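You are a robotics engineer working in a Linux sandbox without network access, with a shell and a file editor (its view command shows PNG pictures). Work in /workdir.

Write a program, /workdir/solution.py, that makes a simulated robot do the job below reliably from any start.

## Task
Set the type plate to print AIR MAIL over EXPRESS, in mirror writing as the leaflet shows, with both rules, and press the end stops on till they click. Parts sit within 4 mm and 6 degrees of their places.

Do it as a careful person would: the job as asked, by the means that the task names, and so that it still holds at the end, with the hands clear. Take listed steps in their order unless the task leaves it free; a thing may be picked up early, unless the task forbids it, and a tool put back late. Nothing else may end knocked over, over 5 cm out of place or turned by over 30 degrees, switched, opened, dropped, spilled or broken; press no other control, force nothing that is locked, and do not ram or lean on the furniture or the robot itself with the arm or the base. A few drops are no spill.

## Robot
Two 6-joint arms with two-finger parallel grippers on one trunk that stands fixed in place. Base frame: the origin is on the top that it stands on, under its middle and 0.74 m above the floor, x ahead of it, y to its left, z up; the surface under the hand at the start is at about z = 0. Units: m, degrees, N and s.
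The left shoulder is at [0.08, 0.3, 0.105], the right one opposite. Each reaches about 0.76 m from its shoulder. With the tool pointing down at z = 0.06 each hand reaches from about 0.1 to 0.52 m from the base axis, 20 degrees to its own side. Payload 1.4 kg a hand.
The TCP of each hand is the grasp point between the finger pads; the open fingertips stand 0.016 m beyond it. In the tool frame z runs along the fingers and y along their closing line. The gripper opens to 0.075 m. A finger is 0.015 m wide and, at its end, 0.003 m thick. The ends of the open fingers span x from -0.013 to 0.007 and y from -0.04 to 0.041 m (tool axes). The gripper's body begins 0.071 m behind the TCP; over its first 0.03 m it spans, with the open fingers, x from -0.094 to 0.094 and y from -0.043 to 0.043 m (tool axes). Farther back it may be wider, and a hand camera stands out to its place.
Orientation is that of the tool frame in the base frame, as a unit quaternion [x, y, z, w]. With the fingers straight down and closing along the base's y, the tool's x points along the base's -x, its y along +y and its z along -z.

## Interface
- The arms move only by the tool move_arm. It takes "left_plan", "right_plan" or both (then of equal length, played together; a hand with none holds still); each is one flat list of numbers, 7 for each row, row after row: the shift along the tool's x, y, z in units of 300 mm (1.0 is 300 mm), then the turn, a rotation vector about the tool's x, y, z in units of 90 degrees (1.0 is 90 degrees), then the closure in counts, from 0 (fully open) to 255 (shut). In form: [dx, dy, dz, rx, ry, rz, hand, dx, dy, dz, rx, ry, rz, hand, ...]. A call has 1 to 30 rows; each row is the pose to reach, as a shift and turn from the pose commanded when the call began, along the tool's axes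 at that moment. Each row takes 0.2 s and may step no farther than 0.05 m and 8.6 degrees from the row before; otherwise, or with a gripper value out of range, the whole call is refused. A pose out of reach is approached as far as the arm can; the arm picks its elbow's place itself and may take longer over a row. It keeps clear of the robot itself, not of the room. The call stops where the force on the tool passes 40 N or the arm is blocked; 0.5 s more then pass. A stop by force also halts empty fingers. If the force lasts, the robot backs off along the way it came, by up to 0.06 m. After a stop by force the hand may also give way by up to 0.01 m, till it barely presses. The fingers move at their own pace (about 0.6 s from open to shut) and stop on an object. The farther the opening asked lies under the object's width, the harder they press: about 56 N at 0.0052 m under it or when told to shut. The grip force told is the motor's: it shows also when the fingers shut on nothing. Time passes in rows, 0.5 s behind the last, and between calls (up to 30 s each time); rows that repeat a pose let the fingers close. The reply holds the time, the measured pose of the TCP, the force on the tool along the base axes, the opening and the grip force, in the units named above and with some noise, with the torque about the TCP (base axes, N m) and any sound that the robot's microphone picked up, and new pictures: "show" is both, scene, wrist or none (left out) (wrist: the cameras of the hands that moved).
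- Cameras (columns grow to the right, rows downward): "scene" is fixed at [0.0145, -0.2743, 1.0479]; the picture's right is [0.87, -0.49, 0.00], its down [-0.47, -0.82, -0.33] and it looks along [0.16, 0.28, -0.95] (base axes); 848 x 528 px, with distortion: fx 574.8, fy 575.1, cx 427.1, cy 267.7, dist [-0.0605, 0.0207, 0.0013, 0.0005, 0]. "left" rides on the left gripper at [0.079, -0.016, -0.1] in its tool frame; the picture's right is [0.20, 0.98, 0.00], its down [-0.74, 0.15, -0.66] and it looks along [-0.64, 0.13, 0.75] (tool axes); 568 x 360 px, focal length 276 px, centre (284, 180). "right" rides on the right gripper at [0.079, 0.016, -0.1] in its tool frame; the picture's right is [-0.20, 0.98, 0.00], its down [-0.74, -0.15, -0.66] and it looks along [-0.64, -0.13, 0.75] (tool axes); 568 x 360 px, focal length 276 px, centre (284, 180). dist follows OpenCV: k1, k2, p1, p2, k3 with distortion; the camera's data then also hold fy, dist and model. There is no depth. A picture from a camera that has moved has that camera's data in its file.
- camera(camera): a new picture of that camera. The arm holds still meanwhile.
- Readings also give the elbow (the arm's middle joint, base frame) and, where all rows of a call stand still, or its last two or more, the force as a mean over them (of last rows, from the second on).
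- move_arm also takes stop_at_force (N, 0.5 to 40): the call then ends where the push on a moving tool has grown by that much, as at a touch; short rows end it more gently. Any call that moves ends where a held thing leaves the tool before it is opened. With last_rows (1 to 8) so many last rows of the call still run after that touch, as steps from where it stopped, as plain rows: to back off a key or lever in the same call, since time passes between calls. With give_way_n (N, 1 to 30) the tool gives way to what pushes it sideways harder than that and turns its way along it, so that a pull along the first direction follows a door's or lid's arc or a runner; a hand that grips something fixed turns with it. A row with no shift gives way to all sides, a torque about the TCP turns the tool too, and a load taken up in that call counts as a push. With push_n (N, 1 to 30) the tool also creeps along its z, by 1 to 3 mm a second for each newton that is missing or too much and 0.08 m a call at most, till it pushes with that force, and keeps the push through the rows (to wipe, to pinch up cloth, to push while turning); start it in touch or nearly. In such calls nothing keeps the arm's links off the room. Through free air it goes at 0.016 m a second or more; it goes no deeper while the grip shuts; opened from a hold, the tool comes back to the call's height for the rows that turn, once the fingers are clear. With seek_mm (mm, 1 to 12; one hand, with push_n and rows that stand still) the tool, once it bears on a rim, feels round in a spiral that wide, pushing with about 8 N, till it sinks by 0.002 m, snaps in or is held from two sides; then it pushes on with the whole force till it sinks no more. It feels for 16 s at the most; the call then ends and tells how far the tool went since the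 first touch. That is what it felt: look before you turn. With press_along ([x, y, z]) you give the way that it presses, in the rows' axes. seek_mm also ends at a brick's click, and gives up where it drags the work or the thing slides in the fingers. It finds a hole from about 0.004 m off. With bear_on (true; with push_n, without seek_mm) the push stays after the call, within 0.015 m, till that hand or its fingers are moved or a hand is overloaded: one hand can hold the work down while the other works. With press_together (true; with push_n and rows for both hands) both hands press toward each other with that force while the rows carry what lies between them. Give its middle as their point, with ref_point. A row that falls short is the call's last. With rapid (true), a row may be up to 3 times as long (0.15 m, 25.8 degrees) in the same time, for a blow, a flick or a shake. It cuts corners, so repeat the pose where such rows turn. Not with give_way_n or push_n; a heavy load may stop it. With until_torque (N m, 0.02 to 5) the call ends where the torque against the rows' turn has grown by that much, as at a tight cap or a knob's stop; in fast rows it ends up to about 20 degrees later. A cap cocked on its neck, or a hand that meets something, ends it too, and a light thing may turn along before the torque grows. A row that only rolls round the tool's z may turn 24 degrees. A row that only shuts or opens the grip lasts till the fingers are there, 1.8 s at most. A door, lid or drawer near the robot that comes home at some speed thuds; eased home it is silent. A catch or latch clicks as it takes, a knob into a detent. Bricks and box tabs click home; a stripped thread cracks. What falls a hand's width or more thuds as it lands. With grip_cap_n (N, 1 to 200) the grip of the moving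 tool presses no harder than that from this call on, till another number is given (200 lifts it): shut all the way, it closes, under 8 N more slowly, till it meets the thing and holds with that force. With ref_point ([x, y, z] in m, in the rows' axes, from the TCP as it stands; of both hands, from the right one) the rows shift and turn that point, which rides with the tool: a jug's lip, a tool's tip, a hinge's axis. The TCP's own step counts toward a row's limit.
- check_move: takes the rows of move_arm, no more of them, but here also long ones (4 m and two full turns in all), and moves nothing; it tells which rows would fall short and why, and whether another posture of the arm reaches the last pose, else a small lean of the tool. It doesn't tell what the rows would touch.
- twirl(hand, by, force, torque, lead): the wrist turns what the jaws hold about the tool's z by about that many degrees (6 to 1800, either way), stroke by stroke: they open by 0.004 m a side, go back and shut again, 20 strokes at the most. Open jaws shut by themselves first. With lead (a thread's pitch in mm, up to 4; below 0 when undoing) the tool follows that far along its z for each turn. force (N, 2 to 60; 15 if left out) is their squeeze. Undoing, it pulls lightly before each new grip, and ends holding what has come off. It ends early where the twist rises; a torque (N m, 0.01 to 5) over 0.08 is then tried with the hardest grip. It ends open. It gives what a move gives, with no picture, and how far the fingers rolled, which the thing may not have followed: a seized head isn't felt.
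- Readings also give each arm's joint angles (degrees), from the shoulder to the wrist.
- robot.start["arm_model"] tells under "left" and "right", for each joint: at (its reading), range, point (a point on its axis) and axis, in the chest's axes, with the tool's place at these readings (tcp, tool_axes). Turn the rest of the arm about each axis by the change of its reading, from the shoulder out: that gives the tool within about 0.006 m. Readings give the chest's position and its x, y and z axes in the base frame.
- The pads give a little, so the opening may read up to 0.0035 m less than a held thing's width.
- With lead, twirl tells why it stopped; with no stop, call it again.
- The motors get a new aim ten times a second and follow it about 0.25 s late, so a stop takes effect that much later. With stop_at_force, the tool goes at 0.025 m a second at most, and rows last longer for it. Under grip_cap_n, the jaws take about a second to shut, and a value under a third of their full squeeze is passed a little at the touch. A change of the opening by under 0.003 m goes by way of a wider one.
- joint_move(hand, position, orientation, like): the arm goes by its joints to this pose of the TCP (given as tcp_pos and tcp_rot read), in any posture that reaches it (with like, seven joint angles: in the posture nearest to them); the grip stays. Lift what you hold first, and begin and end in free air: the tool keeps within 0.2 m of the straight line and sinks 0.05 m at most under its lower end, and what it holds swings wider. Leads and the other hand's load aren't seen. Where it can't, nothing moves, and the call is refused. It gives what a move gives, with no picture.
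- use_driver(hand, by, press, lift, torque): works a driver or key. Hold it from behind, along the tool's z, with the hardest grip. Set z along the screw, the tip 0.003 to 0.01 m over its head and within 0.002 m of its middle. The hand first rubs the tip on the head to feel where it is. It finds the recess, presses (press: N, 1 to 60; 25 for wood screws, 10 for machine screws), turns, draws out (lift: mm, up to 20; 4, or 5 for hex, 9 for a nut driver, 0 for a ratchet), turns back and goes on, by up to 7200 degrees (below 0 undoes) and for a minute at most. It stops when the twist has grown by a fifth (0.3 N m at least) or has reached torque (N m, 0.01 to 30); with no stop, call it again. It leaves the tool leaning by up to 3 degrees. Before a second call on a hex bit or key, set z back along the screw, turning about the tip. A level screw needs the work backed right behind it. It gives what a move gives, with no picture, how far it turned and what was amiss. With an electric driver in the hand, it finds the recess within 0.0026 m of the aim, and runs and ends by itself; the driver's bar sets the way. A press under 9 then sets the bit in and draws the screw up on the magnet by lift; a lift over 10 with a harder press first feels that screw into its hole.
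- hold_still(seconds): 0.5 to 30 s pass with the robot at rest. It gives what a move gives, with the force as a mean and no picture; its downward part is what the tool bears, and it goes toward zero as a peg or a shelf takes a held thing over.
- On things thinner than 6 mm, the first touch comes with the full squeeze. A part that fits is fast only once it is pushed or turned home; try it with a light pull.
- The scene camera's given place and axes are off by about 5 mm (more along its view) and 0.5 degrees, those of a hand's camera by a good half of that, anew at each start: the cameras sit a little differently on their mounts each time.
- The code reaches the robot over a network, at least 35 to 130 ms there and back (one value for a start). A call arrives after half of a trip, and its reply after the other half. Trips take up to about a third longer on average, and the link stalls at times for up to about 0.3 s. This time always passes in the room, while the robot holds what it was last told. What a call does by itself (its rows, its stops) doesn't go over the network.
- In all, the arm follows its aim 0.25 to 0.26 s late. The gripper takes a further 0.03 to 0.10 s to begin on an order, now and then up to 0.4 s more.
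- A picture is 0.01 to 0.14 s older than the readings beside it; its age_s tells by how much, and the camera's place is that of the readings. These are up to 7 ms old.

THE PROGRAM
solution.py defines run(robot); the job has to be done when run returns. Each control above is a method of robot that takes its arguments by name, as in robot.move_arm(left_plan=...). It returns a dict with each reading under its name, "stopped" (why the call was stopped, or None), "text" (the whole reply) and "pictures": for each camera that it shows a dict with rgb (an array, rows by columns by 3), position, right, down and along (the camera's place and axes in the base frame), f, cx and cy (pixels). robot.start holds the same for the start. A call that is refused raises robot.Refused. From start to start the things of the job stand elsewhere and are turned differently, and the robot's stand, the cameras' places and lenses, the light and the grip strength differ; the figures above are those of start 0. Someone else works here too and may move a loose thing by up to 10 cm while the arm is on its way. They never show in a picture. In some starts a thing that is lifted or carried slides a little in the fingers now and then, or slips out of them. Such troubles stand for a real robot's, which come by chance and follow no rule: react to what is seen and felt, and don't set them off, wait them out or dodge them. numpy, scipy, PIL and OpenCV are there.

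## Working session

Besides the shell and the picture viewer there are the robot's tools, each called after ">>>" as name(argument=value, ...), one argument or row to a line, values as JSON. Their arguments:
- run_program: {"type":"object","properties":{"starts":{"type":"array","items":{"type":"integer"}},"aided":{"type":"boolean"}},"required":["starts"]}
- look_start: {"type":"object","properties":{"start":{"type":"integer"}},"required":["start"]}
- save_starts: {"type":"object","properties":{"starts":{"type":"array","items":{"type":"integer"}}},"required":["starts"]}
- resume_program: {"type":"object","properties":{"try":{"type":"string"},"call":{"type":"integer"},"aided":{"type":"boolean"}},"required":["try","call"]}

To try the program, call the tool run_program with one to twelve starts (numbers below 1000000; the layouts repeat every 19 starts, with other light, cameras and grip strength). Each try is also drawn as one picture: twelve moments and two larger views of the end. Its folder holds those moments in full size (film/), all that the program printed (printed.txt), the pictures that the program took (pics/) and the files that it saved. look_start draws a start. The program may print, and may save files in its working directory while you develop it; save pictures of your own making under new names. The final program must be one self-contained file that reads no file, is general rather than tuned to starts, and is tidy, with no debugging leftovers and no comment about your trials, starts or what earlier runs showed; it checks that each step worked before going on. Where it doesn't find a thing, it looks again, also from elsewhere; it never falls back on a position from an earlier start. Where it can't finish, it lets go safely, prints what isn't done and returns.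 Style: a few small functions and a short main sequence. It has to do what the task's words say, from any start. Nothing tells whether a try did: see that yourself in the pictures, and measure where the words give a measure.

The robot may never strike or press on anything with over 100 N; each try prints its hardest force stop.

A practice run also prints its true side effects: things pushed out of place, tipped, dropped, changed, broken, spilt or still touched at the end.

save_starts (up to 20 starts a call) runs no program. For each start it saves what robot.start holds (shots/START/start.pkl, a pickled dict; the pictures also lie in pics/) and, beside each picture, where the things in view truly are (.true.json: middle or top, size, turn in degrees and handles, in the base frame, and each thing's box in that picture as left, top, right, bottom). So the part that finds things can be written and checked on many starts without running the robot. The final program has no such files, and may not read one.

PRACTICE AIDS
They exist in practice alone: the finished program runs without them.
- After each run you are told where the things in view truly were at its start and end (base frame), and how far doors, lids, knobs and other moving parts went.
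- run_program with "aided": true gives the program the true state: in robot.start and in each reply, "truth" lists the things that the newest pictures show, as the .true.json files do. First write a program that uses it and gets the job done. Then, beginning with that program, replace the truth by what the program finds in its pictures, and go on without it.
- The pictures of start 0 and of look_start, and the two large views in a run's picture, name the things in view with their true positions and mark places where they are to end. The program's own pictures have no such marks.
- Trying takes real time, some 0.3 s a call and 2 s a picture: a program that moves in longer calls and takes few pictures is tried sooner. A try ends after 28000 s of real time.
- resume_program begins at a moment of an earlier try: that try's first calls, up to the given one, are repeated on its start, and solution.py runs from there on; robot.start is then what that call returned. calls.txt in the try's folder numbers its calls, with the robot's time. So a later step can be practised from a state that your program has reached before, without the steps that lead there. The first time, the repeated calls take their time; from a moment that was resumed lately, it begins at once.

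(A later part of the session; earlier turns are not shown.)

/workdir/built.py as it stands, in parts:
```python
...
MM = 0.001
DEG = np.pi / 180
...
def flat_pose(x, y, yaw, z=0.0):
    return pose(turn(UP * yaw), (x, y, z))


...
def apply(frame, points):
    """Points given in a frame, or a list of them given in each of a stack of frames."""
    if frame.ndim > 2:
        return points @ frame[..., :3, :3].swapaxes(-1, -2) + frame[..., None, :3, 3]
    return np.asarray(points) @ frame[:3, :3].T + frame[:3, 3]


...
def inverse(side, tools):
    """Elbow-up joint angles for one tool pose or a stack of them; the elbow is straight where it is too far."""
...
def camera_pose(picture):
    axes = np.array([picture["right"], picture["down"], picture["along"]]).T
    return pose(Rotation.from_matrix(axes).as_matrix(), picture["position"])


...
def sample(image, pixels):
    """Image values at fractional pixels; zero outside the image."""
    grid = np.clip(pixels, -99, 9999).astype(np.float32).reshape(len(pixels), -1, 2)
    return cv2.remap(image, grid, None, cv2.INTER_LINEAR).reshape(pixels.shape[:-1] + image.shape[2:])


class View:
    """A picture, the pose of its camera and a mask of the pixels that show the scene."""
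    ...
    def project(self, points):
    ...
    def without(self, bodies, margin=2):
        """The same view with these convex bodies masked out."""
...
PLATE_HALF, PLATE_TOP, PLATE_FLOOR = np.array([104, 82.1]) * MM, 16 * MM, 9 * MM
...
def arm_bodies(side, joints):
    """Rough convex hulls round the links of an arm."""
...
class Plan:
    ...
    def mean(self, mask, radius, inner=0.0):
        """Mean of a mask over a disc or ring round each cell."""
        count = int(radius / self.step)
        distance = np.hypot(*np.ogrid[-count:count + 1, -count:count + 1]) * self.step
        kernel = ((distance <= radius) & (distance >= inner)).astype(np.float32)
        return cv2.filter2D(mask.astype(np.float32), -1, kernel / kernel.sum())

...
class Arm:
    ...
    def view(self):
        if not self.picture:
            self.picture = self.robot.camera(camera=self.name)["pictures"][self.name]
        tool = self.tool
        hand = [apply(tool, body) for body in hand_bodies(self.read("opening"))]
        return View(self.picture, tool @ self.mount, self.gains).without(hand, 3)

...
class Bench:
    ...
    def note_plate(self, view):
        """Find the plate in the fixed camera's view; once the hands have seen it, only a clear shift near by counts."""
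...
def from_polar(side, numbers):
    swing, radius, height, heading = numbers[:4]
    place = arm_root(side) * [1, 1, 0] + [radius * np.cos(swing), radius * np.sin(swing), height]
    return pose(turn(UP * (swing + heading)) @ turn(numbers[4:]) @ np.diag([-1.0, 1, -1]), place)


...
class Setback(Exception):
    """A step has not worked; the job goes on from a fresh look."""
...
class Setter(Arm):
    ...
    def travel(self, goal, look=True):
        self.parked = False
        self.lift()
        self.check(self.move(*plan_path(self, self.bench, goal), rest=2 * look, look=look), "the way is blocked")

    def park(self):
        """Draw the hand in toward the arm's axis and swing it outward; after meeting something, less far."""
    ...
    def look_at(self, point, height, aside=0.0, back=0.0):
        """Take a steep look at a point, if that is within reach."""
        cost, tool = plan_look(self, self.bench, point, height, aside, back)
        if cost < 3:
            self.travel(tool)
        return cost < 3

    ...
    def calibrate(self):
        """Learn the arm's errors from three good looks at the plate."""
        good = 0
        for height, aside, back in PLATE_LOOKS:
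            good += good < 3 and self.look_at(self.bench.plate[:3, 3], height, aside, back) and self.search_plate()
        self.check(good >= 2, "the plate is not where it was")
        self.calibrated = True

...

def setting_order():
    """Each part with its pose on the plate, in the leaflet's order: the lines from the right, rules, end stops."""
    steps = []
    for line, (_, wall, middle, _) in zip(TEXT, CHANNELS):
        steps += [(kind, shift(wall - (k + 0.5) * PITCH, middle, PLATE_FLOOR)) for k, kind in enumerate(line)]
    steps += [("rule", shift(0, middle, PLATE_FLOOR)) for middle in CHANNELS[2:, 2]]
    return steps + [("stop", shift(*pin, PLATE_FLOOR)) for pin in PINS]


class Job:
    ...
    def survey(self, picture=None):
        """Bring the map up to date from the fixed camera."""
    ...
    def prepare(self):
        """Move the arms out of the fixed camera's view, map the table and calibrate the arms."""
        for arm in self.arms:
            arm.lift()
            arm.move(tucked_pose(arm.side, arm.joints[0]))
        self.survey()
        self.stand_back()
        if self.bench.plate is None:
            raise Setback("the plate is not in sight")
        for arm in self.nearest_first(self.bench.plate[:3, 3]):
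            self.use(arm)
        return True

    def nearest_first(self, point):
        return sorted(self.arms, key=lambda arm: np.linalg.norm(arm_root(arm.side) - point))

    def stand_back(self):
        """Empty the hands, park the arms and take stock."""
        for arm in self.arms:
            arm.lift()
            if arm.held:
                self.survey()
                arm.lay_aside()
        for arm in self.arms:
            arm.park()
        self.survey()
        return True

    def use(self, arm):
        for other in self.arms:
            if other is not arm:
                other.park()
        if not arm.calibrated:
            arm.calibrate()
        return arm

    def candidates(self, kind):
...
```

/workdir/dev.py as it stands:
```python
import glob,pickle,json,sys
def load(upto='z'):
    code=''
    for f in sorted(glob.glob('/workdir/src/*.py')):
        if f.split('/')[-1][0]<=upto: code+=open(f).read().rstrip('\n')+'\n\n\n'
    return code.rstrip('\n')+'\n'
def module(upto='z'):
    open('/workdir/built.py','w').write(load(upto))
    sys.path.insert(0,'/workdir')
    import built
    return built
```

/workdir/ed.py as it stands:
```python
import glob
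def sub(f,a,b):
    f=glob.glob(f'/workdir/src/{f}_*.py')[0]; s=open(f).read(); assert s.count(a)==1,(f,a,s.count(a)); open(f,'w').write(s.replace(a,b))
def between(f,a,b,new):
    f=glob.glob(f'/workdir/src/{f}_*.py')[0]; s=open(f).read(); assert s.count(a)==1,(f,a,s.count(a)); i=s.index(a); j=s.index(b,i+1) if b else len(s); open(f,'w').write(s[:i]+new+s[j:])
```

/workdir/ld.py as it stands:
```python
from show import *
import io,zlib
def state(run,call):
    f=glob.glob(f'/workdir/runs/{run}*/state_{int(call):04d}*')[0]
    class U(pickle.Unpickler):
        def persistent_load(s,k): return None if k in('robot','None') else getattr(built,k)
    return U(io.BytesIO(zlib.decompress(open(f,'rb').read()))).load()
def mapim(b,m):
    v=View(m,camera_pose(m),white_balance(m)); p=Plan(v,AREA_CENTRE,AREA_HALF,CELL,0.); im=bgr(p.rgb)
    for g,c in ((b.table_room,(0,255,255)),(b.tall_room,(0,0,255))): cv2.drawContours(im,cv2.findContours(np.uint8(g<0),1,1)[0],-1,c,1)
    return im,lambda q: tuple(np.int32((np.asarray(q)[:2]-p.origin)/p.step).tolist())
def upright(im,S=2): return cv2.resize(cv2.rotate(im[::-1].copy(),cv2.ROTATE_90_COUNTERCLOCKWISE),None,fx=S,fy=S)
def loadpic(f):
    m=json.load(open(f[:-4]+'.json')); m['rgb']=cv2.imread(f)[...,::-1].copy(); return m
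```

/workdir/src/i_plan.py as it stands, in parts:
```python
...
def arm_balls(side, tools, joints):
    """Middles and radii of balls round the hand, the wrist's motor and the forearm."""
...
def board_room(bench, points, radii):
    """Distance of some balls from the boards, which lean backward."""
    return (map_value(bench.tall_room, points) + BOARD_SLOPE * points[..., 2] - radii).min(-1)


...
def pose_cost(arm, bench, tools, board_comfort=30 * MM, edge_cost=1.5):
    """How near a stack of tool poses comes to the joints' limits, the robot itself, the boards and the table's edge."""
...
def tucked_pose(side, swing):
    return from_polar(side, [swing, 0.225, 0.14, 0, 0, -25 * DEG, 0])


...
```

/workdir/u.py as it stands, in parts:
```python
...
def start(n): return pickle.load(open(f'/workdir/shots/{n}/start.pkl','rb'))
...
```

```bash
cd /workdir; python3 - <<'E'
import json,glob
t=json.load(open(glob.glob('shots/1/**/*scene.true.json',recursive=True)[0]))
print(t['things'][0])
E
sed -n 66,175p src/j_hand.py; sed -n 306,346p src/i_plan.py
```

```text
{'name': 'type plate', 'centre': [0.36, -0.05, 0.011], 'size': [0.208, 0.164, 0.021], 'yaw': -90.0, 'tilt': 0, 'foot_top_z': [0.0, 0.021], 'box': [349, 179, 486, 308]}
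    def look_at(self, point, height, aside=0.0, back=0.0):
        """Take a steep look at a point, if that is within reach."""
        cost, tool = plan_look(self, self.bench, point, height, aside, back)
        if cost < 3:
            self.travel(tool)
        return cost < 3

    def reaches(self, tool):
        """Whether the hand gets down to this pose without meeting the robot, with a little to spare."""
        nearer = shift(*unit((arm_root(self.side) - tool[:3, 3]) * [1, 1, 0]) * 4 * MM) @ tool
        return not any(self.falls_short(*plan_path(self, self.bench, drawn_back(tool, HOVER))[::-3][::-1], tool, nearer)[-3:])

    def take_plate(self, fit):
        """Correct the arm's calibration, or else the map, by a fit of the plate, and keep the plate as this hand sees it."""
        trace("plate", self, fit.hits, fit.share, fit.least_share, untwist(inv(self.bench.plate) @ fit.frame))
        if fit.hits < 16 or fit.share < (0.4 if fit.hits > 60 else 0.5) or fit.least_share < 0.3:
            self.calibrated = False
            raise Setback("the plate is not where it was")
        seen = inv(self.tool) @ fit.frame
        self.calibration.learn(self.joints, fit, self.bench.plate, EXACT)
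        self.plate = self.tool @ seen
        self.bench.plate = levelled(self.plate)

    def table_view(self):
        """The present view without the held part."""
        return self.view().without([apply(self.tool @ self.hold, self.held.shape.hull)] if self.held else [])

    def see_plate(self):
        sight = self.table_view(), self.bench.plate, STEADY
        fit = self.bench.fit_plate(*sight)
        self.take_plate(fit if fit.hits >= 28 else self.bench.fit_plate(*sight, scant=True))

    def search_plate(self):
        """Look for the plate near its place on the map; while it is empty, weigh which way round it lies."""
        bench, fits = self.bench, self.bench.seek_plate(self.view())
        trace("way round", self, [(fit.hits, round(float(fit.share), 2)) for fit in fits])
        if max(fit.share for fit in fits) < 0.8:
            return False
        bench.way_round += fits[0].hits - fits[-1].hits
        if bench.way_round < 0:
            bench.plate, bench.way_round, fits = bench.plate @ HALF_TURN, -bench.way_round, fits[::-1]
        self.take_plate(fits[0])
        return True

    def calibrate(self):
        """Learn the arm's errors from three good looks at the plate."""
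        good = 0
        for height, aside, back in PLATE_LOOKS:
            good += good < 3 and self.look_at(self.bench.plate[:3, 3], height, aside, back) and self.search_plate()
        self.check(good >= 2, "the plate is not where it was")
        self.calibrated = True

    def strays_from(self, point, *look):
        if not self.look_at(point, *look):
            return []
        self.see_plate()
        return self.bench.find_strays(self.view())

    def find_stray(self):
        """Look at the plate from several sides for a block that has fallen on it, then at that block from above."""
        for look in PLATE_LOOKS[:3]:
            for stray in self.strays_from(self.bench.plate[:3, 3], *look):
                for part in self.strays_from(stray.place, 0.085, look[1], 0.02):
                    self.bench.parts = [other for other in self.bench.parts if not other.matches(part)]
                    return part
        return None

    def doubt_calibration(self):
        self.calibration.covariance, self.calibrated = self.calibration.prior, False

    def see_parts(self, point, half=0.13):
        """Bring the map up to date from the present picture; returns the parts seen."""
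        return self.bench.note_parts(self.table_view(), point, half)

    def inspect(self, point, aside=0.0):
        """Look at the table round this point from near by; returns the parts seen."""
        return self.see_parts(point, 0.2) if self.look_at(point, 0.07, aside) else []

    def see_part(self, part, reaches):
        """Refine the pose of a part on the table, and learn from it how the hand stands to the table."""
        if part.astray:
            return False
        fit = fit_edges(self.table_view(), part.shape.edges, part.frame, IN_SIGHT, reaches)
        trace("part", self, part, fit.hits, fit.share, untwist(inv(part.frame) @ fit.frame))
        if fit.share < 0.55:
            return False
        seen = inv(self.tool) @ fit.frame
        spread = [0.01, 0.01, (1 if part.kind in GLYPHS else 5) * MM, DEG, DEG, 0.1]
        self.calibration.learn(self.joints, fit, levelled(fit.frame), spread)
        frame = fit_edges(self.table_view(), part.shape.edges, levelled(self.tool @ seen), ON_TABLE, (4, 3, 2)).frame
        part.frame = flat_pose(*frame[:2, 3], yaw_of(part.frame if part.kind == "stop" else frame))
        part.seen_close = True
        return True

    def view_of(self, frame, plate):
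        """The present view without the set parts that stand before this pose."""
        view = self.view()
        eye = view.camera[:2, 3]
        nearest = np.linalg.norm(frame[:2, 3] - eye) - 8 * MM
        hulls = self.bench.placed_hulls(plate)
        return view.without([hull for hull in hulls if np.linalg.norm(hull.mean(0)[:2] - eye) < nearest])

    def see_held(self, widely=False):
        """Follow the part in the fingers, at the distance from the camera that it had at the grip; whether it has stayed."""
        self.check(self.holding, "the part has slipped out")
        frame, grasp = self.tool @ self.hold, self.tool @ self.grasp
        view = self.view_of(frame, self.bench.plate)
        sight, closing = unit(apply(inv(frame), view.camera[:3, 3]) - UP * BODY), self.hold[1, :3]
        across = np.cross(sight, closing)
        leeway = np.diag(np.r_[0, 0, 0, 0.005 + 0.005 * np.abs(closing)] ** 2)
    poses = np.array(poses)
    if arm.held:
        poses[:-1, 2, 3] += np.maximum(HOVER - apply(poses[:-1] @ arm.hold, arm.held.shape.hull)[..., 2].min(-1), 0)
    return poses


def plan_path(arm, bench, goal):
    """Poses round the arm's axis to the goal, drawn in or out for the swing as far as it takes to keep clear."""
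    first, last = polar(arm.side, arm.tool), polar(arm.side, goal)
    paths = [follow(arm, [first, last])]
    if pose_cost(arm, bench, paths[0], 90 * MM).max() < 0.3:
        return paths[0]
    for radius, shares in itertools.product((0.225, 0.28, 0.34, 0.42), ([0, 1], [0, 0.7], [0.3, 1], [0.3, 0.7])):
        corners = first + np.outer(shares, last - first)
        corners[:, 1], corners[:, 5] = radius, corners[:, 5].clip(-30 * DEG, 0)
        paths.append(follow(arm, [first, *corners, last]))
    return min(paths, key=lambda path: (pose_cost(arm, bench, path) + 0.3 * pose_cost(arm, bench, path, 90 * MM) + 0.08).sum())


def plan_look(arm, bench, point, height, aside=0.0, back=0.0):
    """Cost and pose for a steep look at a point, if possible turned aside and drawn back by that much."""
    swing = polar(arm.side, shift(*point))[0]
    options = np.array(list(itertools.product(np.radians(range(-105, 106, 15)), np.radians([-20, 0, 15, 30, 45]),
                                              (0, 0.04, 0.08, 0.13, 0.18))))
    tools = np.array([tool_pose(point, swing + heading, lean) for heading, lean, _ in options])
    tools[:, :2, 3] -= options[:, 2:] * np.column_stack([np.cos(swing + options[:, 0]), np.sin(swing + options[:, 0])])
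    tools[:, 2, 3] = height
    cost = pose_cost(arm, bench, tools, edge_cost=9) + np.abs(options - [aside, 0, back]) @ [0.4, 0.6, 6]
    return cost.min(), tools[cost.argmin()]


def tucked_pose(side, swing):
    return from_polar(side, [swing, 0.225, 0.14, 0, 0, -25 * DEG, 0])


def parking_swing(arm, bench, widest):
    """How far the tucked arm can swing outward before it nears a board or wall."""
    swings = arm.side * np.arange(0, widest + DEG, 5 * DEG)
    tools = np.array([tucked_pose(arm.side, swing) for swing in swings])
    room = board_room(bench, *arm_balls(arm.side, tools, inverse(arm.side, tools)))
    return swings[max(0, np.cumprod(room > 50 * MM).sum() - 1)]
```

```bash
cd /workdir; cat > occ2.py <<'E'
from ld import *
seen={}
for d in sorted(glob.glob('runs/*_start*'))+sorted(glob.glob('shots/*')):
    s=int(d.split('start')[-1].split('/')[-1])
    f=glob.glob(d+'/pics/000_scene.json')
    if f and s not in seen and (d.startswith('shots') or os.path.exists(d+'/calls.txt')): seen[s]=f[0]
plates={}
for s in range(19):
    for f in glob.glob(f'shots/{s}/**/*.true.json',recursive=True):
        for t in json.load(open(f))['things']:
            if t['name']=='type plate': plates[s]=flat_pose(*t['centre'][:2],t['yaw']*DEG)
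ST=[(75,.225,-25),(0,.225,-25),(35,.225,-25),(75,.3,-10),(75,.36,0),(75,.42,0),(45,.36,0),(110,.225,-25),(-50,.225,-25)]
g=np.stack(np.meshgrid(*np.linspace(-PLATE_HALF-.024,PLATE_HALF+.024,21).T,[0.01]),-1).reshape(-1,3)
print(ST)
for s in sorted(seen,key=lambda s:(s%19,s)):
    m=loadpic(seen[s][:-5]+'.png'); v=View(m,camera_pose(m)); out=[]
    for sw,r,l in ST:
        B=[b for side in (1,-1) for b in arm_bodies(side,inverse(side,from_polar(side,[side*sw*DEG,r,.14,0,0,l*DEG,0])))]
        out.append((sample(v.without(B).clear,v.project(apply(plates[s%19],g)))>.99).mean())
    if out[0]<.97: print(s%19,s,np.round(m['position'],2),np.round(out,2))
print(len(seen))
for sw,r,l in ST: print(np.degrees(inverse(1,from_polar(1,[sw*DEG,r,.14,0,0,l*DEG,0]))).round())
E
python3 occ2.py
```

```text
[(75, 0.225, -25), (0, 0.225, -25), (35, 0.225, -25), (75, 0.3, -10), (75, 0.36, 0), (75, 0.42, 0), (45, 0.36, 0), (110, 0.225, -25), (-50, 0.225, -25)]
1 400 [-0.28 -0.75  1.11] [0.66 0.26 0.41 0.81 1.   1.   1.   0.7  0.54]
2 2 [-0.01  0.96  1.03] [0.94 0.05 0.32 0.88 1.   1.   0.75 0.99 0.59]
2 401 [-0.14 -0.42  0.93] [0.9  0.96 0.98 1.   1.   1.   1.   0.8  0.36]
103
[ 75. -24.  31.  58.  -0.   0.]
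[  0. -24.  31.  58.   0.  -0.]
[ 35. -24.  31.  58.   0.  -0.]
[75.  7.  3. 70.  0. -0.]
[ 75.  31. -29.  88.   0.  -0.]
[ 75.  58. -76. 108.   0.  -0.]
[ 45.  31. -29.  88.   0.   0.]
[110. -24.  31.  58.   0.  -0.]
[-50. -24.  31.  58.  -0.   0.]
```

```bash
cd /workdir; python3 - <<'E'
from ed import *
sub('i','''def tucked_pose(side, swing):
    return from_polar(side, [swing, 0.225, 0.14, 0, 0, -25 * DEG, 0])


def parking_swing(arm, bench, widest):
    """How far the tucked arm can swing outward before it nears a board or wall."""
    swings = arm.side * np.arange(0, widest + DEG, 5 * DEG)
    tools = np.array([tucked_pose(arm.side, swing) for swing in swings])
    room = board_room(bench, *arm_balls(arm.side, tools, inverse(arm.side, tools)))
    return swings[max(0, np.cumprod(room > 50 * MM).sum() - 1)]''','''def tucked_pose(side, swing):
    return from_polar(side, [swing, 0.225, 0.14, 0, 0, -25 * DEG, 0])


def stretched_pose(side, swing):
    return from_polar(side, [swing, 0.36, 0.14, 0, 0, 10 * DEG, 0])


def parking_pose(arm, bench, stance, widest):
    """The arm in this stance, swung outward as far as it keeps well clear of boards and walls."""
    tools = np.array([stance(arm.side, swing) for swing in arm.side * np.arange(0, widest + DEG, 5 * DEG)])
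    clear = board_room(bench, *arm_balls(arm.side, tools, inverse(arm.side, tools))) > 50 * MM
    first = clear.argmax()
    return tools[max(0, first + np.cumprod(clear[first:]).sum() - 1)]''')
E
grep -n "def pose_cost" -A16 src/i_plan.py; python3 - <<'E'
import json,glob
for s in range(19):
    for f in sorted(glob.glob(f'/workdir/shots/{s}/**/*scene.true.json',recursive=True))[:1]:
        print(s,[(t['centre'][:2],t['yaw']) for t in json.load(open(f))['things'] if t['name']=='type plate'])
E
```

```text
122:def pose_cost(arm, bench, tools, board_comfort=30 * MM, edge_cost=1.5):
123-    """How near a stack of tool poses comes to the joints' limits, the robot itself, the boards and the table's edge."""
124-    joints = arm.calibration.joints(tools)
125-    cost = np.where(joint_room(joints) < 1.5 * DEG, 1e3, 3 * squeeze(joint_room(joints), 16 * DEG))
126-    posts = post_distances(arm.side, apply(tools, POST_POINTS * [1, -arm.side, 1])) - POST_DISTANCES
127-    points, radii = arm_balls(arm.side, tools, joints)
128-    if arm.held:
129-        load = apply(tools @ arm.hold, arm.held.shape.outline)
130-        posts = np.concatenate([posts, post_distances(arm.side, load) - 55 * MM], -1)
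131-        points, radii = np.concatenate([points, load], -2), np.append(radii, np.zeros(load.shape[-2]))
132-    overhang = np.minimum(radii - map_value(bench.table_room, points), post_distances(arm.side, points) + radii - TUCKED_REACH)
133-    cost += edge_cost * np.clip(overhang.max(-1) / (30 * MM), 0, 1)
134-    return cost + 3 * squeeze(posts.min(-1), 25 * MM) + 3 * squeeze(board_room(bench, points, radii), board_comfort)
135-
136-
137-def grip_cost(arm, bench, frames, grip, but=None, skews=0.0, in_plate=False):
138-    """Cost of holding a part so, in each of a stack of poses, and of lifting it from there."""
0 [([0.31, 0.0], -90.0)]
1 [([0.36, -0.05], -90.0)]
2 [([0.31, 0.0], -90.0)]
3 [([0.36, -0.05], -90.0)]
4 [([0.31, 0.0], -90.0)]
5 [([0.31, 0.0], -90.0)]
6 [([0.396, -0.24], -45.0)]
7 [([0.327, -0.038], -78.0)]
8 [([0.36, -0.05], -90.0)]
9 [([0.36, 0.25], -90.0)]
10 [([0.31, 0.0], -90.0)]
11 [([0.431, -0.205], -45.0)]
12 [([0.36, 0.05], -90.0)]
13 [([0.389, -0.12], 178.0)]
14 [([0.431, -0.205], -45.0)]
15 [([0.36, -0.25], -90.0)]
16 [([0.49, 0.032], 91.0)]
17 [([0.253, -0.096], 88.0)]
18 [([0.431, -0.205], -45.0)]
```

```bash
cd /workdir; cp src_bak8/i_plan.py src/i_plan.py; python3 - <<'E'
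from ed import *
sub('i','''def tucked_pose(side, swing):''','''def plan_stretch(arm, bench, swing):
    """A pose with the arm stretched out, swung about this far outward."""
    swings = np.radians(range(0, 91, 5))
    tools = np.array([from_polar(arm.side, [arm.side * other, 0.36, 0.14, 0, 0, 10 * DEG, 0]) for other in swings])
    return tools[(pose_cost(arm, bench, tools, 50 * MM, edge_cost=9) + np.abs(swings - swing)).argmin()]


def tucked_pose(side, swing):''')
sub('k','''        self.stand_back()
        if self.bench.plate is None:
            raise Setback("the plate is not in sight")
        for arm in self.nearest_first(self.bench.plate[:3, 3]):
            self.use(arm)
        return True
''','''        self.stand_back()
        if self.bench.plate is None:
            self.uncover_plate()
        for arm in self.nearest_first(self.bench.plate[:3, 3]):
            self.use(arm)
        return True

    def uncover_plate(self):
        """Look for the plate with the nearer arm's elbow out of the fixed camera's view, then with the hands."""
        arm = self.nearest_first(self.robot.start["pictures"]["scene"]["position"])[0]
        for swing in (75 * DEG, 45 * DEG):
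            arm.travel(plan_stretch(arm, self.bench, swing), look=False)
            self.survey()
            if self.bench.plate is not None:
                return
        for point in PLATE_SEARCH:
            arm = self.make_way(self.nearest_first(point)[0])
            if arm.look_at(point, 0.2, back=0.08) and self.bench.note_plate(arm.view()):
                return
        raise Setback("the plate is not in sight")
''')
sub('k','''    def use(self, arm):
        for other in self.arms:
            if other is not arm:
                other.park()
        if not arm.calibrated:
            arm.calibrate()
        return arm
''','''    def make_way(self, arm):
        for other in self.arms:
            if other is not arm:
                other.park()
        return arm

    def use(self, arm):
        if not self.make_way(arm).calibrated:
            arm.calibrate()
        return arm
''')
sub('k','''def setting_order():''','''PLATE_SEARCH = np.array([(x, y, 0) for x in (0.34, 0.48) for y in (-0.06, 0.06, -0.24, 0.24)])


def setting_order():''')
E
cat build.py; python3 build.py
```

```text
import dev,sys,re,glob,base64
code=dev.load(); args=sys.argv[1:]
if 'final' in args:
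    code=open('/workdir/header.txt').read()+re.sub(r'(?m)^ *trace\(.*\n','',code)
else:
    tail='''
_run,_place=run,Job.place_next
def run(robot): _run(_Count(robot))
def _p(self): _save(self,self.steps_left()[0][0]); return _place(self)
Job.place_next=_p
'''
    if args and args[0]=='resume':
        f=glob.glob(f'/workdir/runs/{args[1]}*/state_{int(args[2]):04d}*')[0]; args=args[3:]
        tail+=f"_STATE={base64.b64encode(open(f,'rb').read())!r}\ndef _init(self,robot): self.__dict__.update(_load(_STATE,robot).__dict__)\nJob.__init__=_init\nJob.prepare=lambda self:True\n"
    code=open('/workdir/tracer.py').read()+code+tail+'\n'.join(args)+'\n'
open('/workdir/solution.py','w').write(code); compile(code,'s','exec'); print(len(code.split('\n')),'lines')
2134 lines
```

>>> run_program(
  starts=[400],
)

```text
start 400: the program ran to its end; ended at 1066 s after 565 calls; force stops 0; side effects: none; picture: runs/066_start400/film.png
truly, at the start (base frame, m): type plate middle [0.36, -0.05, 0.011], turned -90.0 degrees; letter a type block middle [0.234, -0.144, 0.012], turned -150.0 degrees; letter i type block middle [0.18, -0.416, 0.012], turned 12.0 degrees; letter r type block middle [0.261, 0.191, 0.012], turned 121.0 degrees; blank type block middle [0.349, -0.333, 0.01], turned 176.0 degrees; letter m type block middle [0.212, 0.22, 0.012], turned -163.0 degrees; letter a type block middle [0.562, -0.031, 0.012], turned 160.0 degrees; letter i type block middle [0.55, -0.136, 0.012], turned 131.0 degrees; letter l type block middle [0.236, 0.094, 0.012], turned -74.0 degrees; letter e type block middle [0.245, -0.332, 0.012], turned -2.0 degrees; letter x type block middle [0.387, 0.217, 0.012], turned -36.0 degrees; letter p type block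 middle [0.539, -0.292, 0.012], turned 53.0 degrees; letter r type block middle [0.506, 0.309, 0.012], turned -163.0 degrees; letter e type block middle [0.468, 0.216, 0.012], turned -178.0 degrees; letter s type block middle [0.439, -0.265, 0.012], turned -168.0 degrees; letter s type block middle [0.307, -0.391, 0.012], turned 118.0 degrees
truly, at the end (base frame, m): type plate middle [0.36, -0.05, 0.011], turned -90.0 degrees; letter a type block middle [0.386, -0.132, 0.021], turned -90.0 degrees; letter i type block middle [0.386, -0.112, 0.021], turned 90.0 degrees; letter r type block middle [0.386, -0.092, 0.021], turned -90.0 degrees; blank type block middle [0.386, -0.072, 0.019], turned -90.0 degrees; letter m type block middle [0.386, -0.052, 0.021], turned -90.0 degrees; letter a type block middle [0.386, -0.032, 0.021], turned -90.0 degrees; letter i type block middle [0.386, -0.012, 0.021], turned 90.0 degrees; letter l type block middle [0.386, 0.008, 0.021], turned -90.0 degrees; letter e type block middle [0.334, -0.122, 0.021], turned -90.0 degrees; letter x type block middle [0.334, -0.102, 0.021], turned -90.0 degrees; letter p type block middle [0.334, -0.082, 0.021], turned -90.0 degrees; letter r type block middle [0.334, -0.062, 0.021], turned -90.0 degrees; letter e type block middle [0.334, -0.042, 0.021], turned -90.0 degrees; letter s type block middle [0.334, -0.002, 0.021], turned -90.0 degrees; letter s type block middle [0.334, -0.022, 0.021], turned -90.0 degrees
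Setback: the part is not the one expected.
Setback: the part is not the one expected.
Setback: the hand does not get to the part.
The plate is set.
```

```bash
cd /workdir; head -24 runs/066_start400/calls.txt | tr '\n' ';'; ls runs/066_start400/pics/*scene.png | head -20 | xargs -n1 basename | tr '\n' ' '; cat tr.sh; W=150 ./tr.sh 066 "setback|move" | head -70; python3 - <<'E'
import cv2,numpy as np,glob
F=sorted(glob.glob('runs/066_start400/pics/*scene.png'))
ims=[cv2.imread(f) for f in (F[3],F[-1])]
cv2.imwrite('v/m.png',np.hstack(ims))
E
```

```text
1 1.9 s joint_move;2 3.4 s move_arm;3 4.2 s joint_move;4 5.6 s move_arm;5 5.7 s camera;6 7.7 s move_arm;7 10.7 s move_arm;8 11.6 s move_arm;9 14.5 s move_arm;10 14.6 s camera;11 18.2 s move_arm;12 18.3 s camera;13 26.3 s move_arm;14 28.5 s move_arm;15 31.6 s move_arm;16 33.8 s move_arm;17 37.9 s move_arm;18 44.5 s move_arm;19 46.1 s move_arm;20 48.4 s move_arm;21 51.4 s move_arm;22 54.1 s move_arm;23 60.8 s move_arm;24 61.6 s move_arm;000_scene.png 006_scene.png 012_scene.png 014_scene.png 040_scene.png 205_scene.png 554_scene.png 620_scene.png #!/bin/bash
# tr.sh RUN regex [from] [to]
grep -E "^[0-9]+ ($2)" runs/$1*/trace.txt | awk -v a=${3:-0} -v b=${4:-99999} '$1>=a && $1<=b' | sed -E 's/ +/ /g; s/\[ /[/g; s/ \]/]/g' | cut -c1-${W:-170}
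16 move A cost 0.01 right (0.239,-0.150,-150) lean 15 w 28 mid 3 skew 0 set spot None
17 setback the part is not the one expected
19 move A cost 0.01 right (0.281,-0.203,-150) lean 15 w 28 mid 3 skew 0 set spot None
50 move I cost 0.01 right (0.181,-0.423,-170) lean 15 w 28 mid 3 skew 0 set spot None
81 move R cost 1.06 left (0.269,0.186,120) lean 15 w 20 mid 0 skew 0 None spot (0.210,-0.045,-60)
89 move R cost 0.01 right (0.209,-0.044,-60) lean 15 w 28 mid 3 skew 0 set spot None
123 move blank cost 0.01 right (0.354,-0.337,175) lean 15 w 28 mid 3 skew 0 set spot None
151 move M cost 1.06 left (0.219,0.220,-165) lean 15 w 20 mid 0 skew 0 None spot (0.210,-0.045,150)
159 move M cost 0.01 right (0.211,-0.045,150) lean 15 w 28 mid 3 skew 0 set spot None
187 move A cost 1.47 left (0.570,-0.040,160) lean 35 w 28 mid 3 skew 0 None spot (0.210,-0.045,30)
188 setback the part is not the one expected
190 move A cost 1.78 right (0.570,-0.040,155) lean 45 w 20 mid 0 skew 0 None spot (0.210,-0.045,150)
199 move A cost 0.01 right (0.212,-0.042,150) lean 15 w 28 mid 3 skew 0 set spot None
227 move I cost 1.17 right (0.556,-0.146,-50) lean 25 w 20 mid 0 skew 0 None spot (0.210,-0.045,0)
235 move I cost 0.01 left (0.209,-0.045,-0) lean 15 w 28 mid 3 skew 0 set spot None
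266 move L cost 0.01 left (0.247,0.092,-75) lean 15 w 28 mid 3 skew 0 set spot None
294 move E cost 1.06 right (0.244,-0.335,0) lean 15 w 20 mid 0 skew 0 None spot (0.210,-0.045,150)
302 move E cost 0.01 right (0.210,-0.044,150) lean 15 w 28 mid 3 skew 0 set spot None
330 move X cost 0.01 left (0.397,0.211,-35) lean 15 w 28 mid 3 skew 0 set spot None
364 move P cost 1.17 right (0.544,-0.303,55) lean 25 w 20 mid 0 skew 0 None spot (0.210,-0.045,150)
372 move P cost 0.01 right (0.210,-0.045,150) lean 15 w 28 mid 3 skew 0 set spot None
403 move R cost 1.06 left (0.516,0.304,-165) lean 15 w 20 mid 0 skew 0 None spot (0.210,-0.045,150)
411 move R cost 0.01 right (0.211,-0.045,150) lean 15 w 28 mid 3 skew 0 set spot None
445 move E cost 1.06 left (0.479,0.211,180) lean 15 w 20 mid 0 skew 0 None spot (0.210,-0.045,150)
453 move E cost 0.01 right (0.210,-0.046,150) lean 15 w 28 mid 3 skew 0 set spot None
481 move S cost 0.01 right (0.308,-0.393,115) lean 15 w 28 mid 3 skew 0 set spot None
512 move S cost 0.01 right (0.439,-0.272,-170) lean 15 w 28 mid 3 skew 0 set spot None
543 move rule cost 0.05 right (0.471,-0.406,114) lean 15 w 10 mid 30 skew 0 set spot None
594 move rule cost 0.65 left (0.523,0.081,-96) lean 25 w 10 mid 30 skew 0 set spot None
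601 setback the hand does not get to the part
603 move rule cost 0.73 right (0.525,0.094,-96) lean 45 w 10 mid 30 skew 0 set spot None
638 move stop cost 0.01 left (0.331,0.168,0) lean 15 w 21 mid 0 skew 0 set spot None
658 move stop cost 0.01 right (0.407,-0.310,120) lean 15 w 21 mid 0 skew 0 set spot None
```

View /workdir/v/m.png

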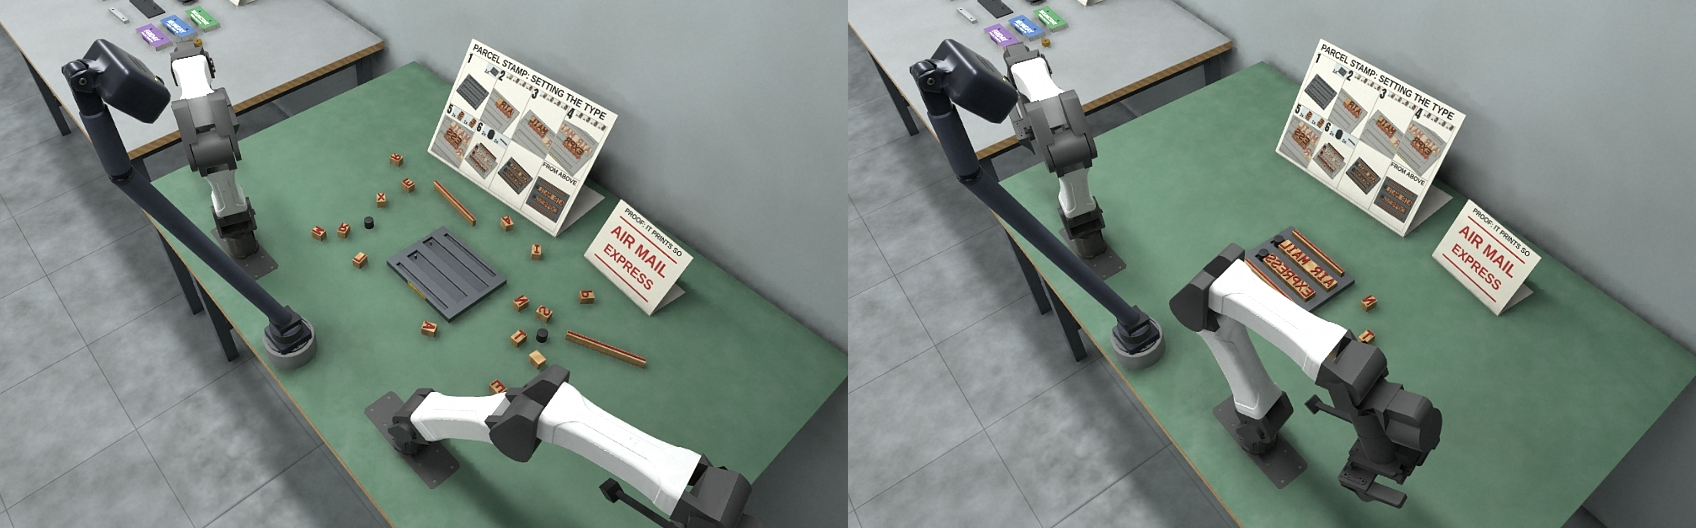

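```bash
cd /workdir; python3 build.py "_np=Bench.note_plate" "Bench.note_plate=lambda self,view: (not view.lens.any()) and _np(self,view)"
```

```text
2135 lines
```

>>> run_program(
  starts=[400,2009],
)

```text
start 400: the program crashed; ended at 0 s after 0 calls; force stops 0; side effects: none; picture: runs/067_start400/film.png
truly, at the start (base frame, m): type plate middle [0.36, -0.05, 0.011], turned -90.0 degrees; letter a type block middle [0.234, -0.144, 0.012], turned -150.0 degrees; letter i type block middle [0.18, -0.416, 0.012], turned 12.0 degrees; letter r type block middle [0.261, 0.191, 0.012], turned 121.0 degrees; blank type block middle [0.349, -0.333, 0.01], turned 176.0 degrees; letter m type block middle [0.212, 0.22, 0.012], turned -163.0 degrees; letter a type block middle [0.562, -0.031, 0.012], turned 160.0 degrees; letter i type block middle [0.55, -0.136, 0.012], turned 131.0 degrees; letter l type block middle [0.236, 0.094, 0.012], turned -74.0 degrees; letter e type block middle [0.245, -0.332, 0.012], turned -2.0 degrees; letter x type block middle [0.387, 0.217, 0.012], turned -36.0 degrees; letter p type block middle [0.539, -0.292, 0.012], turned 53.0 degrees; letter r type block middle [0.506, 0.309, 0.012], turned -163.0 degrees; letter e type block middle [0.468, 0.216, 0.012], turned -178.0 degrees; letter s type block middle [0.439, -0.265, 0.012], turned -168.0 degrees; letter s type block middle [0.307, -0.391, 0.012], turned 118.0 degrees
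truly, at the end (base frame, m): type plate middle [0.36, -0.05, 0.011], turned -90.0 degrees; letter a type block middle [0.234, -0.144, 0.012], turned -150.0 degrees; letter i type block middle [0.18, -0.416, 0.012], turned 12.0 degrees; letter r type block middle [0.261, 0.191, 0.012], turned 121.0 degrees; blank type block middle [0.349, -0.333, 0.01], turned 176.0 degrees; letter m type block middle [0.212, 0.22, 0.012], turned -163.0 degrees; letter a type block middle [0.562, -0.031, 0.012], turned 160.0 degrees; letter i type block middle [0.55, -0.136, 0.012], turned 131.0 degrees; letter l type block middle [0.236, 0.094, 0.012], turned -74.0 degrees; letter e type block middle [0.245, -0.332, 0.012], turned -2.0 degrees; letter x type block middle [0.387, 0.217, 0.012], turned -36.0 degrees; letter p type block middle [0.539, -0.292, 0.012], turned 53.0 degrees; letter r type block middle [0.506, 0.309, 0.012], turned -163.0 degrees; letter e type block middle [0.468, 0.216, 0.012], turned -178.0 degrees; letter s type block middle [0.439, -0.265, 0.012], turned -168.0 degrees; letter s type block middle [0.307, -0.391, 0.012], turned 118.0 degrees
Traceback (most recent call last):
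  File "solution.py", line 2130, in run
    def run(robot): _run(_Count(robot))
                    ~~~~^^^^^^^^^^^^^^^
  File "solution.py", line 2122, in run
    job = Job(robot)
  File "solution.py", line 1923, in __init__
    self.survey(robot.start["pictures"]["scene"])
    ~~~~~~~~~~~^^^^^^^^^^^^^^^^^^^^^^^^^^^^^^^^^^
  File "solution.py", line 1935, in survey
    trace("survey", self.bench)
    ~~~~~^^^^^^^^^^^^^^^^^^^^^^
  File "solution.py", line 16, in trace
    print(_n[0],tag,*[_f(x) for x in a],file=_txt,flush=True)
                      ~~^^^
  File "solution.py", line 6, in _f
    if isinstance(x,_np.ndarray) and x.shape==(6,): return str(x*_U)
                    ^^^^^^^^^^^
AttributeError: 'function' object has no attribute 'ndarray'

start 2009: the program crashed; ended at 0 s after 0 calls; force stops 0; side effects: none; picture: runs/067_start2009/film.png
truly, at the start (base frame, m): type plate middle [0.431, -0.205, 0.011], turned -45.0 degrees; letter a type block middle [0.181, 0.06, 0.012], turned -79.0 degrees; letter i type block middle [0.491, -0.092, 0.012], turned -167.0 degrees; letter r type block middle [0.326, -0.33, 0.012], turned 43.0 degrees; blank type block middle [0.666, -0.178, 0.01], turned -58.0 degrees; letter m type block middle [0.254, -0.266, 0.012], turned 127.0 degrees; letter a type block middle [0.16, -0.089, 0.012], turned 42.0 degrees; letter i type block middle [0.553, -0.126, 0.012], turned 120.0 degrees; letter l type block middle [0.353, -0.062, 0.012], turned -41.0 degrees; letter e type block middle [0.542, -0.308, 0.012], turned 41.0 degrees; letter x type block middle [0.296, 0.075, 0.012], turned -111.0 degrees; letter p type block middle [0.6, -0.171, 0.012], turned -139.0 degrees; letter r type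 block middle [0.196, -0.019, 0.012], turned 23.0 degrees; letter e type block middle [0.336, 0.028, 0.012], turned 10.0 degrees; letter s type block middle [0.652, -0.473, 0.012], turned 57.0 degrees; letter s type block middle [0.532, -0.029, 0.012], turned 115.0 degrees
truly, at the end (base frame, m): type plate middle [0.431, -0.205, 0.011], turned -45.0 degrees; letter a type block middle [0.181, 0.06, 0.012], turned -79.0 degrees; letter i type block middle [0.491, -0.092, 0.012], turned -167.0 degrees; letter r type block middle [0.326, -0.33, 0.012], turned 43.0 degrees; blank type block middle [0.666, -0.178, 0.01], turned -58.0 degrees; letter m type block middle [0.254, -0.266, 0.012], turned 127.0 degrees; letter a type block middle [0.16, -0.089, 0.012], turned 42.0 degrees; letter i type block middle [0.553, -0.126, 0.012], turned 120.0 degrees; letter l type block middle [0.353, -0.062, 0.012], turned -41.0 degrees; letter e type block middle [0.542, -0.308, 0.012], turned 41.0 degrees; letter x type block middle [0.296, 0.075, 0.012], turned -111.0 degrees; letter p type block middle [0.6, -0.171, 0.012], turned -139.0 degrees; letter r type block middle [0.196, -0.019, 0.012], turned 23.0 degrees; letter e type block middle [0.336, 0.028, 0.012], turned 10.0 degrees; letter s type block middle [0.652, -0.473, 0.012], turned 57.0 degrees; letter s type block middle [0.532, -0.029, 0.012], turned 115.0 degrees
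Traceback (most recent call last):
  File "solution.py", line 2130, in run
    def run(robot): _run(_Count(robot))
                    ~~~~^^^^^^^^^^^^^^^
  File "solution.py", line 2122, in run
    job = Job(robot)
  File "solution.py", line 1923, in __init__
    self.survey(robot.start["pictures"]["scene"])
    ~~~~~~~~~~~^^^^^^^^^^^^^^^^^^^^^^^^^^^^^^^^^^
  File "solution.py", line 1935, in survey
    trace("survey", self.bench)
    ~~~~~^^^^^^^^^^^^^^^^^^^^^^
  File "solution.py", line 16, in trace
    print(_n[0],tag,*[_f(x) for x in a],file=_txt,flush=True)
                      ~~^^^
  File "solution.py", line 6, in _f
    if isinstance(x,_np.ndarray) and x.shape==(6,): return str(x*_U)
                    ^^^^^^^^^^^
AttributeError: 'function' object has no attribute 'ndarray'
```

>>> save_starts(
  starts=[2020,2021,2022,2023,2024,2025,2026,2027,2028,2029,2030,2031,2032,2033,2034,2035,2036,2037,2038,2039],
)

```text
shots/2020: start.pkl, pics/000_scene.true.json, pics/000_right.true.json, pics/000_left.true.json
shots/2021: start.pkl, pics/000_scene.true.json, pics/000_right.true.json, pics/000_left.true.json
shots/2022: start.pkl, pics/000_scene.true.json, pics/000_right.true.json, pics/000_left.true.json
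shots/2023: start.pkl, pics/000_scene.true.json, pics/000_right.true.json, pics/000_left.true.json
shots/2024: start.pkl, pics/000_scene.true.json, pics/000_right.true.json, pics/000_left.true.json
shots/2025: start.pkl, pics/000_scene.true.json, pics/000_right.true.json, pics/000_left.true.json
shots/2026: start.pkl, pics/000_scene.true.json, pics/000_right.true.json, pics/000_left.true.json
shots/2027: start.pkl, pics/000_scene.true.json, pics/000_right.true.json, pics/000_left.true.json
shots/2028: start.pkl, pics/000_scene.true.json, pics/000_right.true.json, pics/000_left.true.json
shots/2029: start.pkl, pics/000_scene.true.json, pics/000_right.true.json, pics/000_left.true.json
shots/2030: start.pkl, pics/000_scene.true.json, pics/000_right.true.json, pics/000_left.true.json
shots/2031: start.pkl, pics/000_scene.true.json, pics/000_right.true.json, pics/000_left.true.json
shots/2032: start.pkl, pics/000_scene.true.json, pics/000_right.true.json, pics/000_left.true.json
shots/2033: start.pkl, pics/000_scene.true.json, pics/000_right.true.json, pics/000_left.true.json
shots/2034: start.pkl, pics/000_scene.true.json, pics/000_right.true.json, pics/000_left.true.json
shots/2035: start.pkl, pics/000_scene.true.json, pics/000_right.true.json, pics/000_left.true.json
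shots/2036: start.pkl, pics/000_scene.true.json, pics/000_right.true.json, pics/000_left.true.json
shots/2037: start.pkl, pics/000_scene.true.json, pics/000_right.true.json, pics/000_left.true.json
shots/2038: start.pkl, pics/000_scene.true.json, pics/000_right.true.json, pics/000_left.true.json
shots/2039: start.pkl, pics/000_scene.true.json, pics/000_right.true.json, pics/000_left.true.json
```

>>> save_starts(
  starts=[2040,2041,2042,2043,2044,2045,2046,2047,2048,2049,2050,2051,2052,2053,2054,2055,2056,2057,2058,2059],
)

```text
shots/2040: start.pkl, pics/000_scene.true.json, pics/000_right.true.json, pics/000_left.true.json
shots/2041: start.pkl, pics/000_scene.true.json, pics/000_right.true.json, pics/000_left.true.json
shots/2042: start.pkl, pics/000_scene.true.json, pics/000_right.true.json, pics/000_left.true.json
shots/2043: start.pkl, pics/000_scene.true.json, pics/000_right.true.json, pics/000_left.true.json
shots/2044: start.pkl, pics/000_scene.true.json, pics/000_right.true.json, pics/000_left.true.json
shots/2045: start.pkl, pics/000_scene.true.json, pics/000_right.true.json, pics/000_left.true.json
shots/2046: start.pkl, pics/000_scene.true.json, pics/000_right.true.json, pics/000_left.true.json
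shots/2047: start.pkl, pics/000_scene.true.json, pics/000_right.true.json, pics/000_left.true.json
shots/2048: start.pkl, pics/000_scene.true.json, pics/000_right.true.json, pics/000_left.true.json
shots/2049: start.pkl, pics/000_scene.true.json, pics/000_right.true.json, pics/000_left.true.json
shots/2050: start.pkl, pics/000_scene.true.json, pics/000_right.true.json, pics/000_left.true.json
shots/2051: start.pkl, pics/000_scene.true.json, pics/000_right.true.json, pics/000_left.true.json
shots/2052: start.pkl, pics/000_scene.true.json, pics/000_right.true.json, pics/000_left.true.json
shots/2053: start.pkl, pics/000_scene.true.json, pics/000_right.true.json, pics/000_left.true.json
shots/2054: start.pkl, pics/000_scene.true.json, pics/000_right.true.json, pics/000_left.true.json
shots/2055: start.pkl, pics/000_scene.true.json, pics/000_right.true.json, pics/000_left.true.json
shots/2056: start.pkl, pics/000_scene.true.json, pics/000_right.true.json, pics/000_left.true.json
shots/2057: start.pkl, pics/000_scene.true.json, pics/000_right.true.json, pics/000_left.true.json
shots/2058: start.pkl, pics/000_scene.true.json, pics/000_right.true.json, pics/000_left.true.json
shots/2059: start.pkl, pics/000_scene.true.json, pics/000_right.true.json, pics/000_left.true.json
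```

>>> save_starts(
  starts=[2060,2061,2062,2063,2064,2065,2066,2067,2068,2069,2070,2071,2072,2073,2074,2075,2076,2077,2078,2079],
)

```text
shots/2060: start.pkl, pics/000_scene.true.json, pics/000_right.true.json, pics/000_left.true.json
shots/2061: start.pkl, pics/000_scene.true.json, pics/000_right.true.json, pics/000_left.true.json
shots/2062: start.pkl, pics/000_scene.true.json, pics/000_right.true.json, pics/000_left.true.json
shots/2063: start.pkl, pics/000_scene.true.json, pics/000_right.true.json, pics/000_left.true.json
shots/2064: start.pkl, pics/000_scene.true.json, pics/000_right.true.json, pics/000_left.true.json
shots/2065: start.pkl, pics/000_scene.true.json, pics/000_right.true.json, pics/000_left.true.json
shots/2066: start.pkl, pics/000_scene.true.json, pics/000_right.true.json, pics/000_left.true.json
shots/2067: start.pkl, pics/000_scene.true.json, pics/000_right.true.json, pics/000_left.true.json
shots/2068: start.pkl, pics/000_scene.true.json, pics/000_right.true.json, pics/000_left.true.json
shots/2069: start.pkl, pics/000_scene.true.json, pics/000_right.true.json, pics/000_left.true.json
shots/2070: start.pkl, pics/000_scene.true.json, pics/000_right.true.json, pics/000_left.true.json
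shots/2071: start.pkl, pics/000_scene.true.json, pics/000_right.true.json, pics/000_left.true.json
shots/2072: start.pkl, pics/000_scene.true.json, pics/000_right.true.json, pics/000_left.true.json
shots/2073: start.pkl, pics/000_scene.true.json, pics/000_right.true.json, pics/000_left.true.json
shots/2074: start.pkl, pics/000_scene.true.json, pics/000_right.true.json, pics/000_left.true.json
shots/2075: start.pkl, pics/000_scene.true.json, pics/000_right.true.json, pics/000_left.true.json
shots/2076: start.pkl, pics/000_scene.true.json, pics/000_right.true.json, pics/000_left.true.json
shots/2077: start.pkl, pics/000_scene.true.json, pics/000_right.true.json, pics/000_left.true.json
shots/2078: start.pkl, pics/000_scene.true.json, pics/000_right.true.json, pics/000_left.true.json
shots/2079: start.pkl, pics/000_scene.true.json, pics/000_right.true.json, pics/000_left.true.json
```

>>> save_starts(
  starts=[2080,2081,2082,2083,2084,2085,2086,2087,2088,2089,2090,2091,2092,2093,2094,2095,2096,2097,2098,2099],
)

```text
shots/2080: start.pkl, pics/000_scene.true.json, pics/000_right.true.json, pics/000_left.true.json
shots/2081: start.pkl, pics/000_scene.true.json, pics/000_right.true.json, pics/000_left.true.json
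shots/2082: start.pkl, pics/000_scene.true.json, pics/000_right.true.json, pics/000_left.true.json
shots/2083: start.pkl, pics/000_scene.true.json, pics/000_right.true.json, pics/000_left.true.json
shots/2084: start.pkl, pics/000_scene.true.json, pics/000_right.true.json, pics/000_left.true.json
shots/2085: start.pkl, pics/000_scene.true.json, pics/000_right.true.json, pics/000_left.true.json
shots/2086: start.pkl, pics/000_scene.true.json, pics/000_right.true.json, pics/000_left.true.json
shots/2087: start.pkl, pics/000_scene.true.json, pics/000_right.true.json, pics/000_left.true.json
shots/2088: start.pkl, pics/000_scene.true.json, pics/000_right.true.json, pics/000_left.true.json
shots/2089: start.pkl, pics/000_scene.true.json, pics/000_right.true.json, pics/000_left.true.json
shots/2090: start.pkl, pics/000_scene.true.json, pics/000_right.true.json, pics/000_left.true.json
shots/2091: start.pkl, pics/000_scene.true.json, pics/000_right.true.json, pics/000_left.true.json
shots/2092: start.pkl, pics/000_scene.true.json, pics/000_right.true.json, pics/000_left.true.json
shots/2093: start.pkl, pics/000_scene.true.json, pics/000_right.true.json, pics/000_left.true.json
shots/2094: start.pkl, pics/000_scene.true.json, pics/000_right.true.json, pics/000_left.true.json
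shots/2095: start.pkl, pics/000_scene.true.json, pics/000_right.true.json, pics/000_left.true.json
shots/2096: start.pkl, pics/000_scene.true.json, pics/000_right.true.json, pics/000_left.true.json
shots/2097: start.pkl, pics/000_scene.true.json, pics/000_right.true.json, pics/000_left.true.json
shots/2098: start.pkl, pics/000_scene.true.json, pics/000_right.true.json, pics/000_left.true.json
shots/2099: start.pkl, pics/000_scene.true.json, pics/000_right.true.json, pics/000_left.true.json
```

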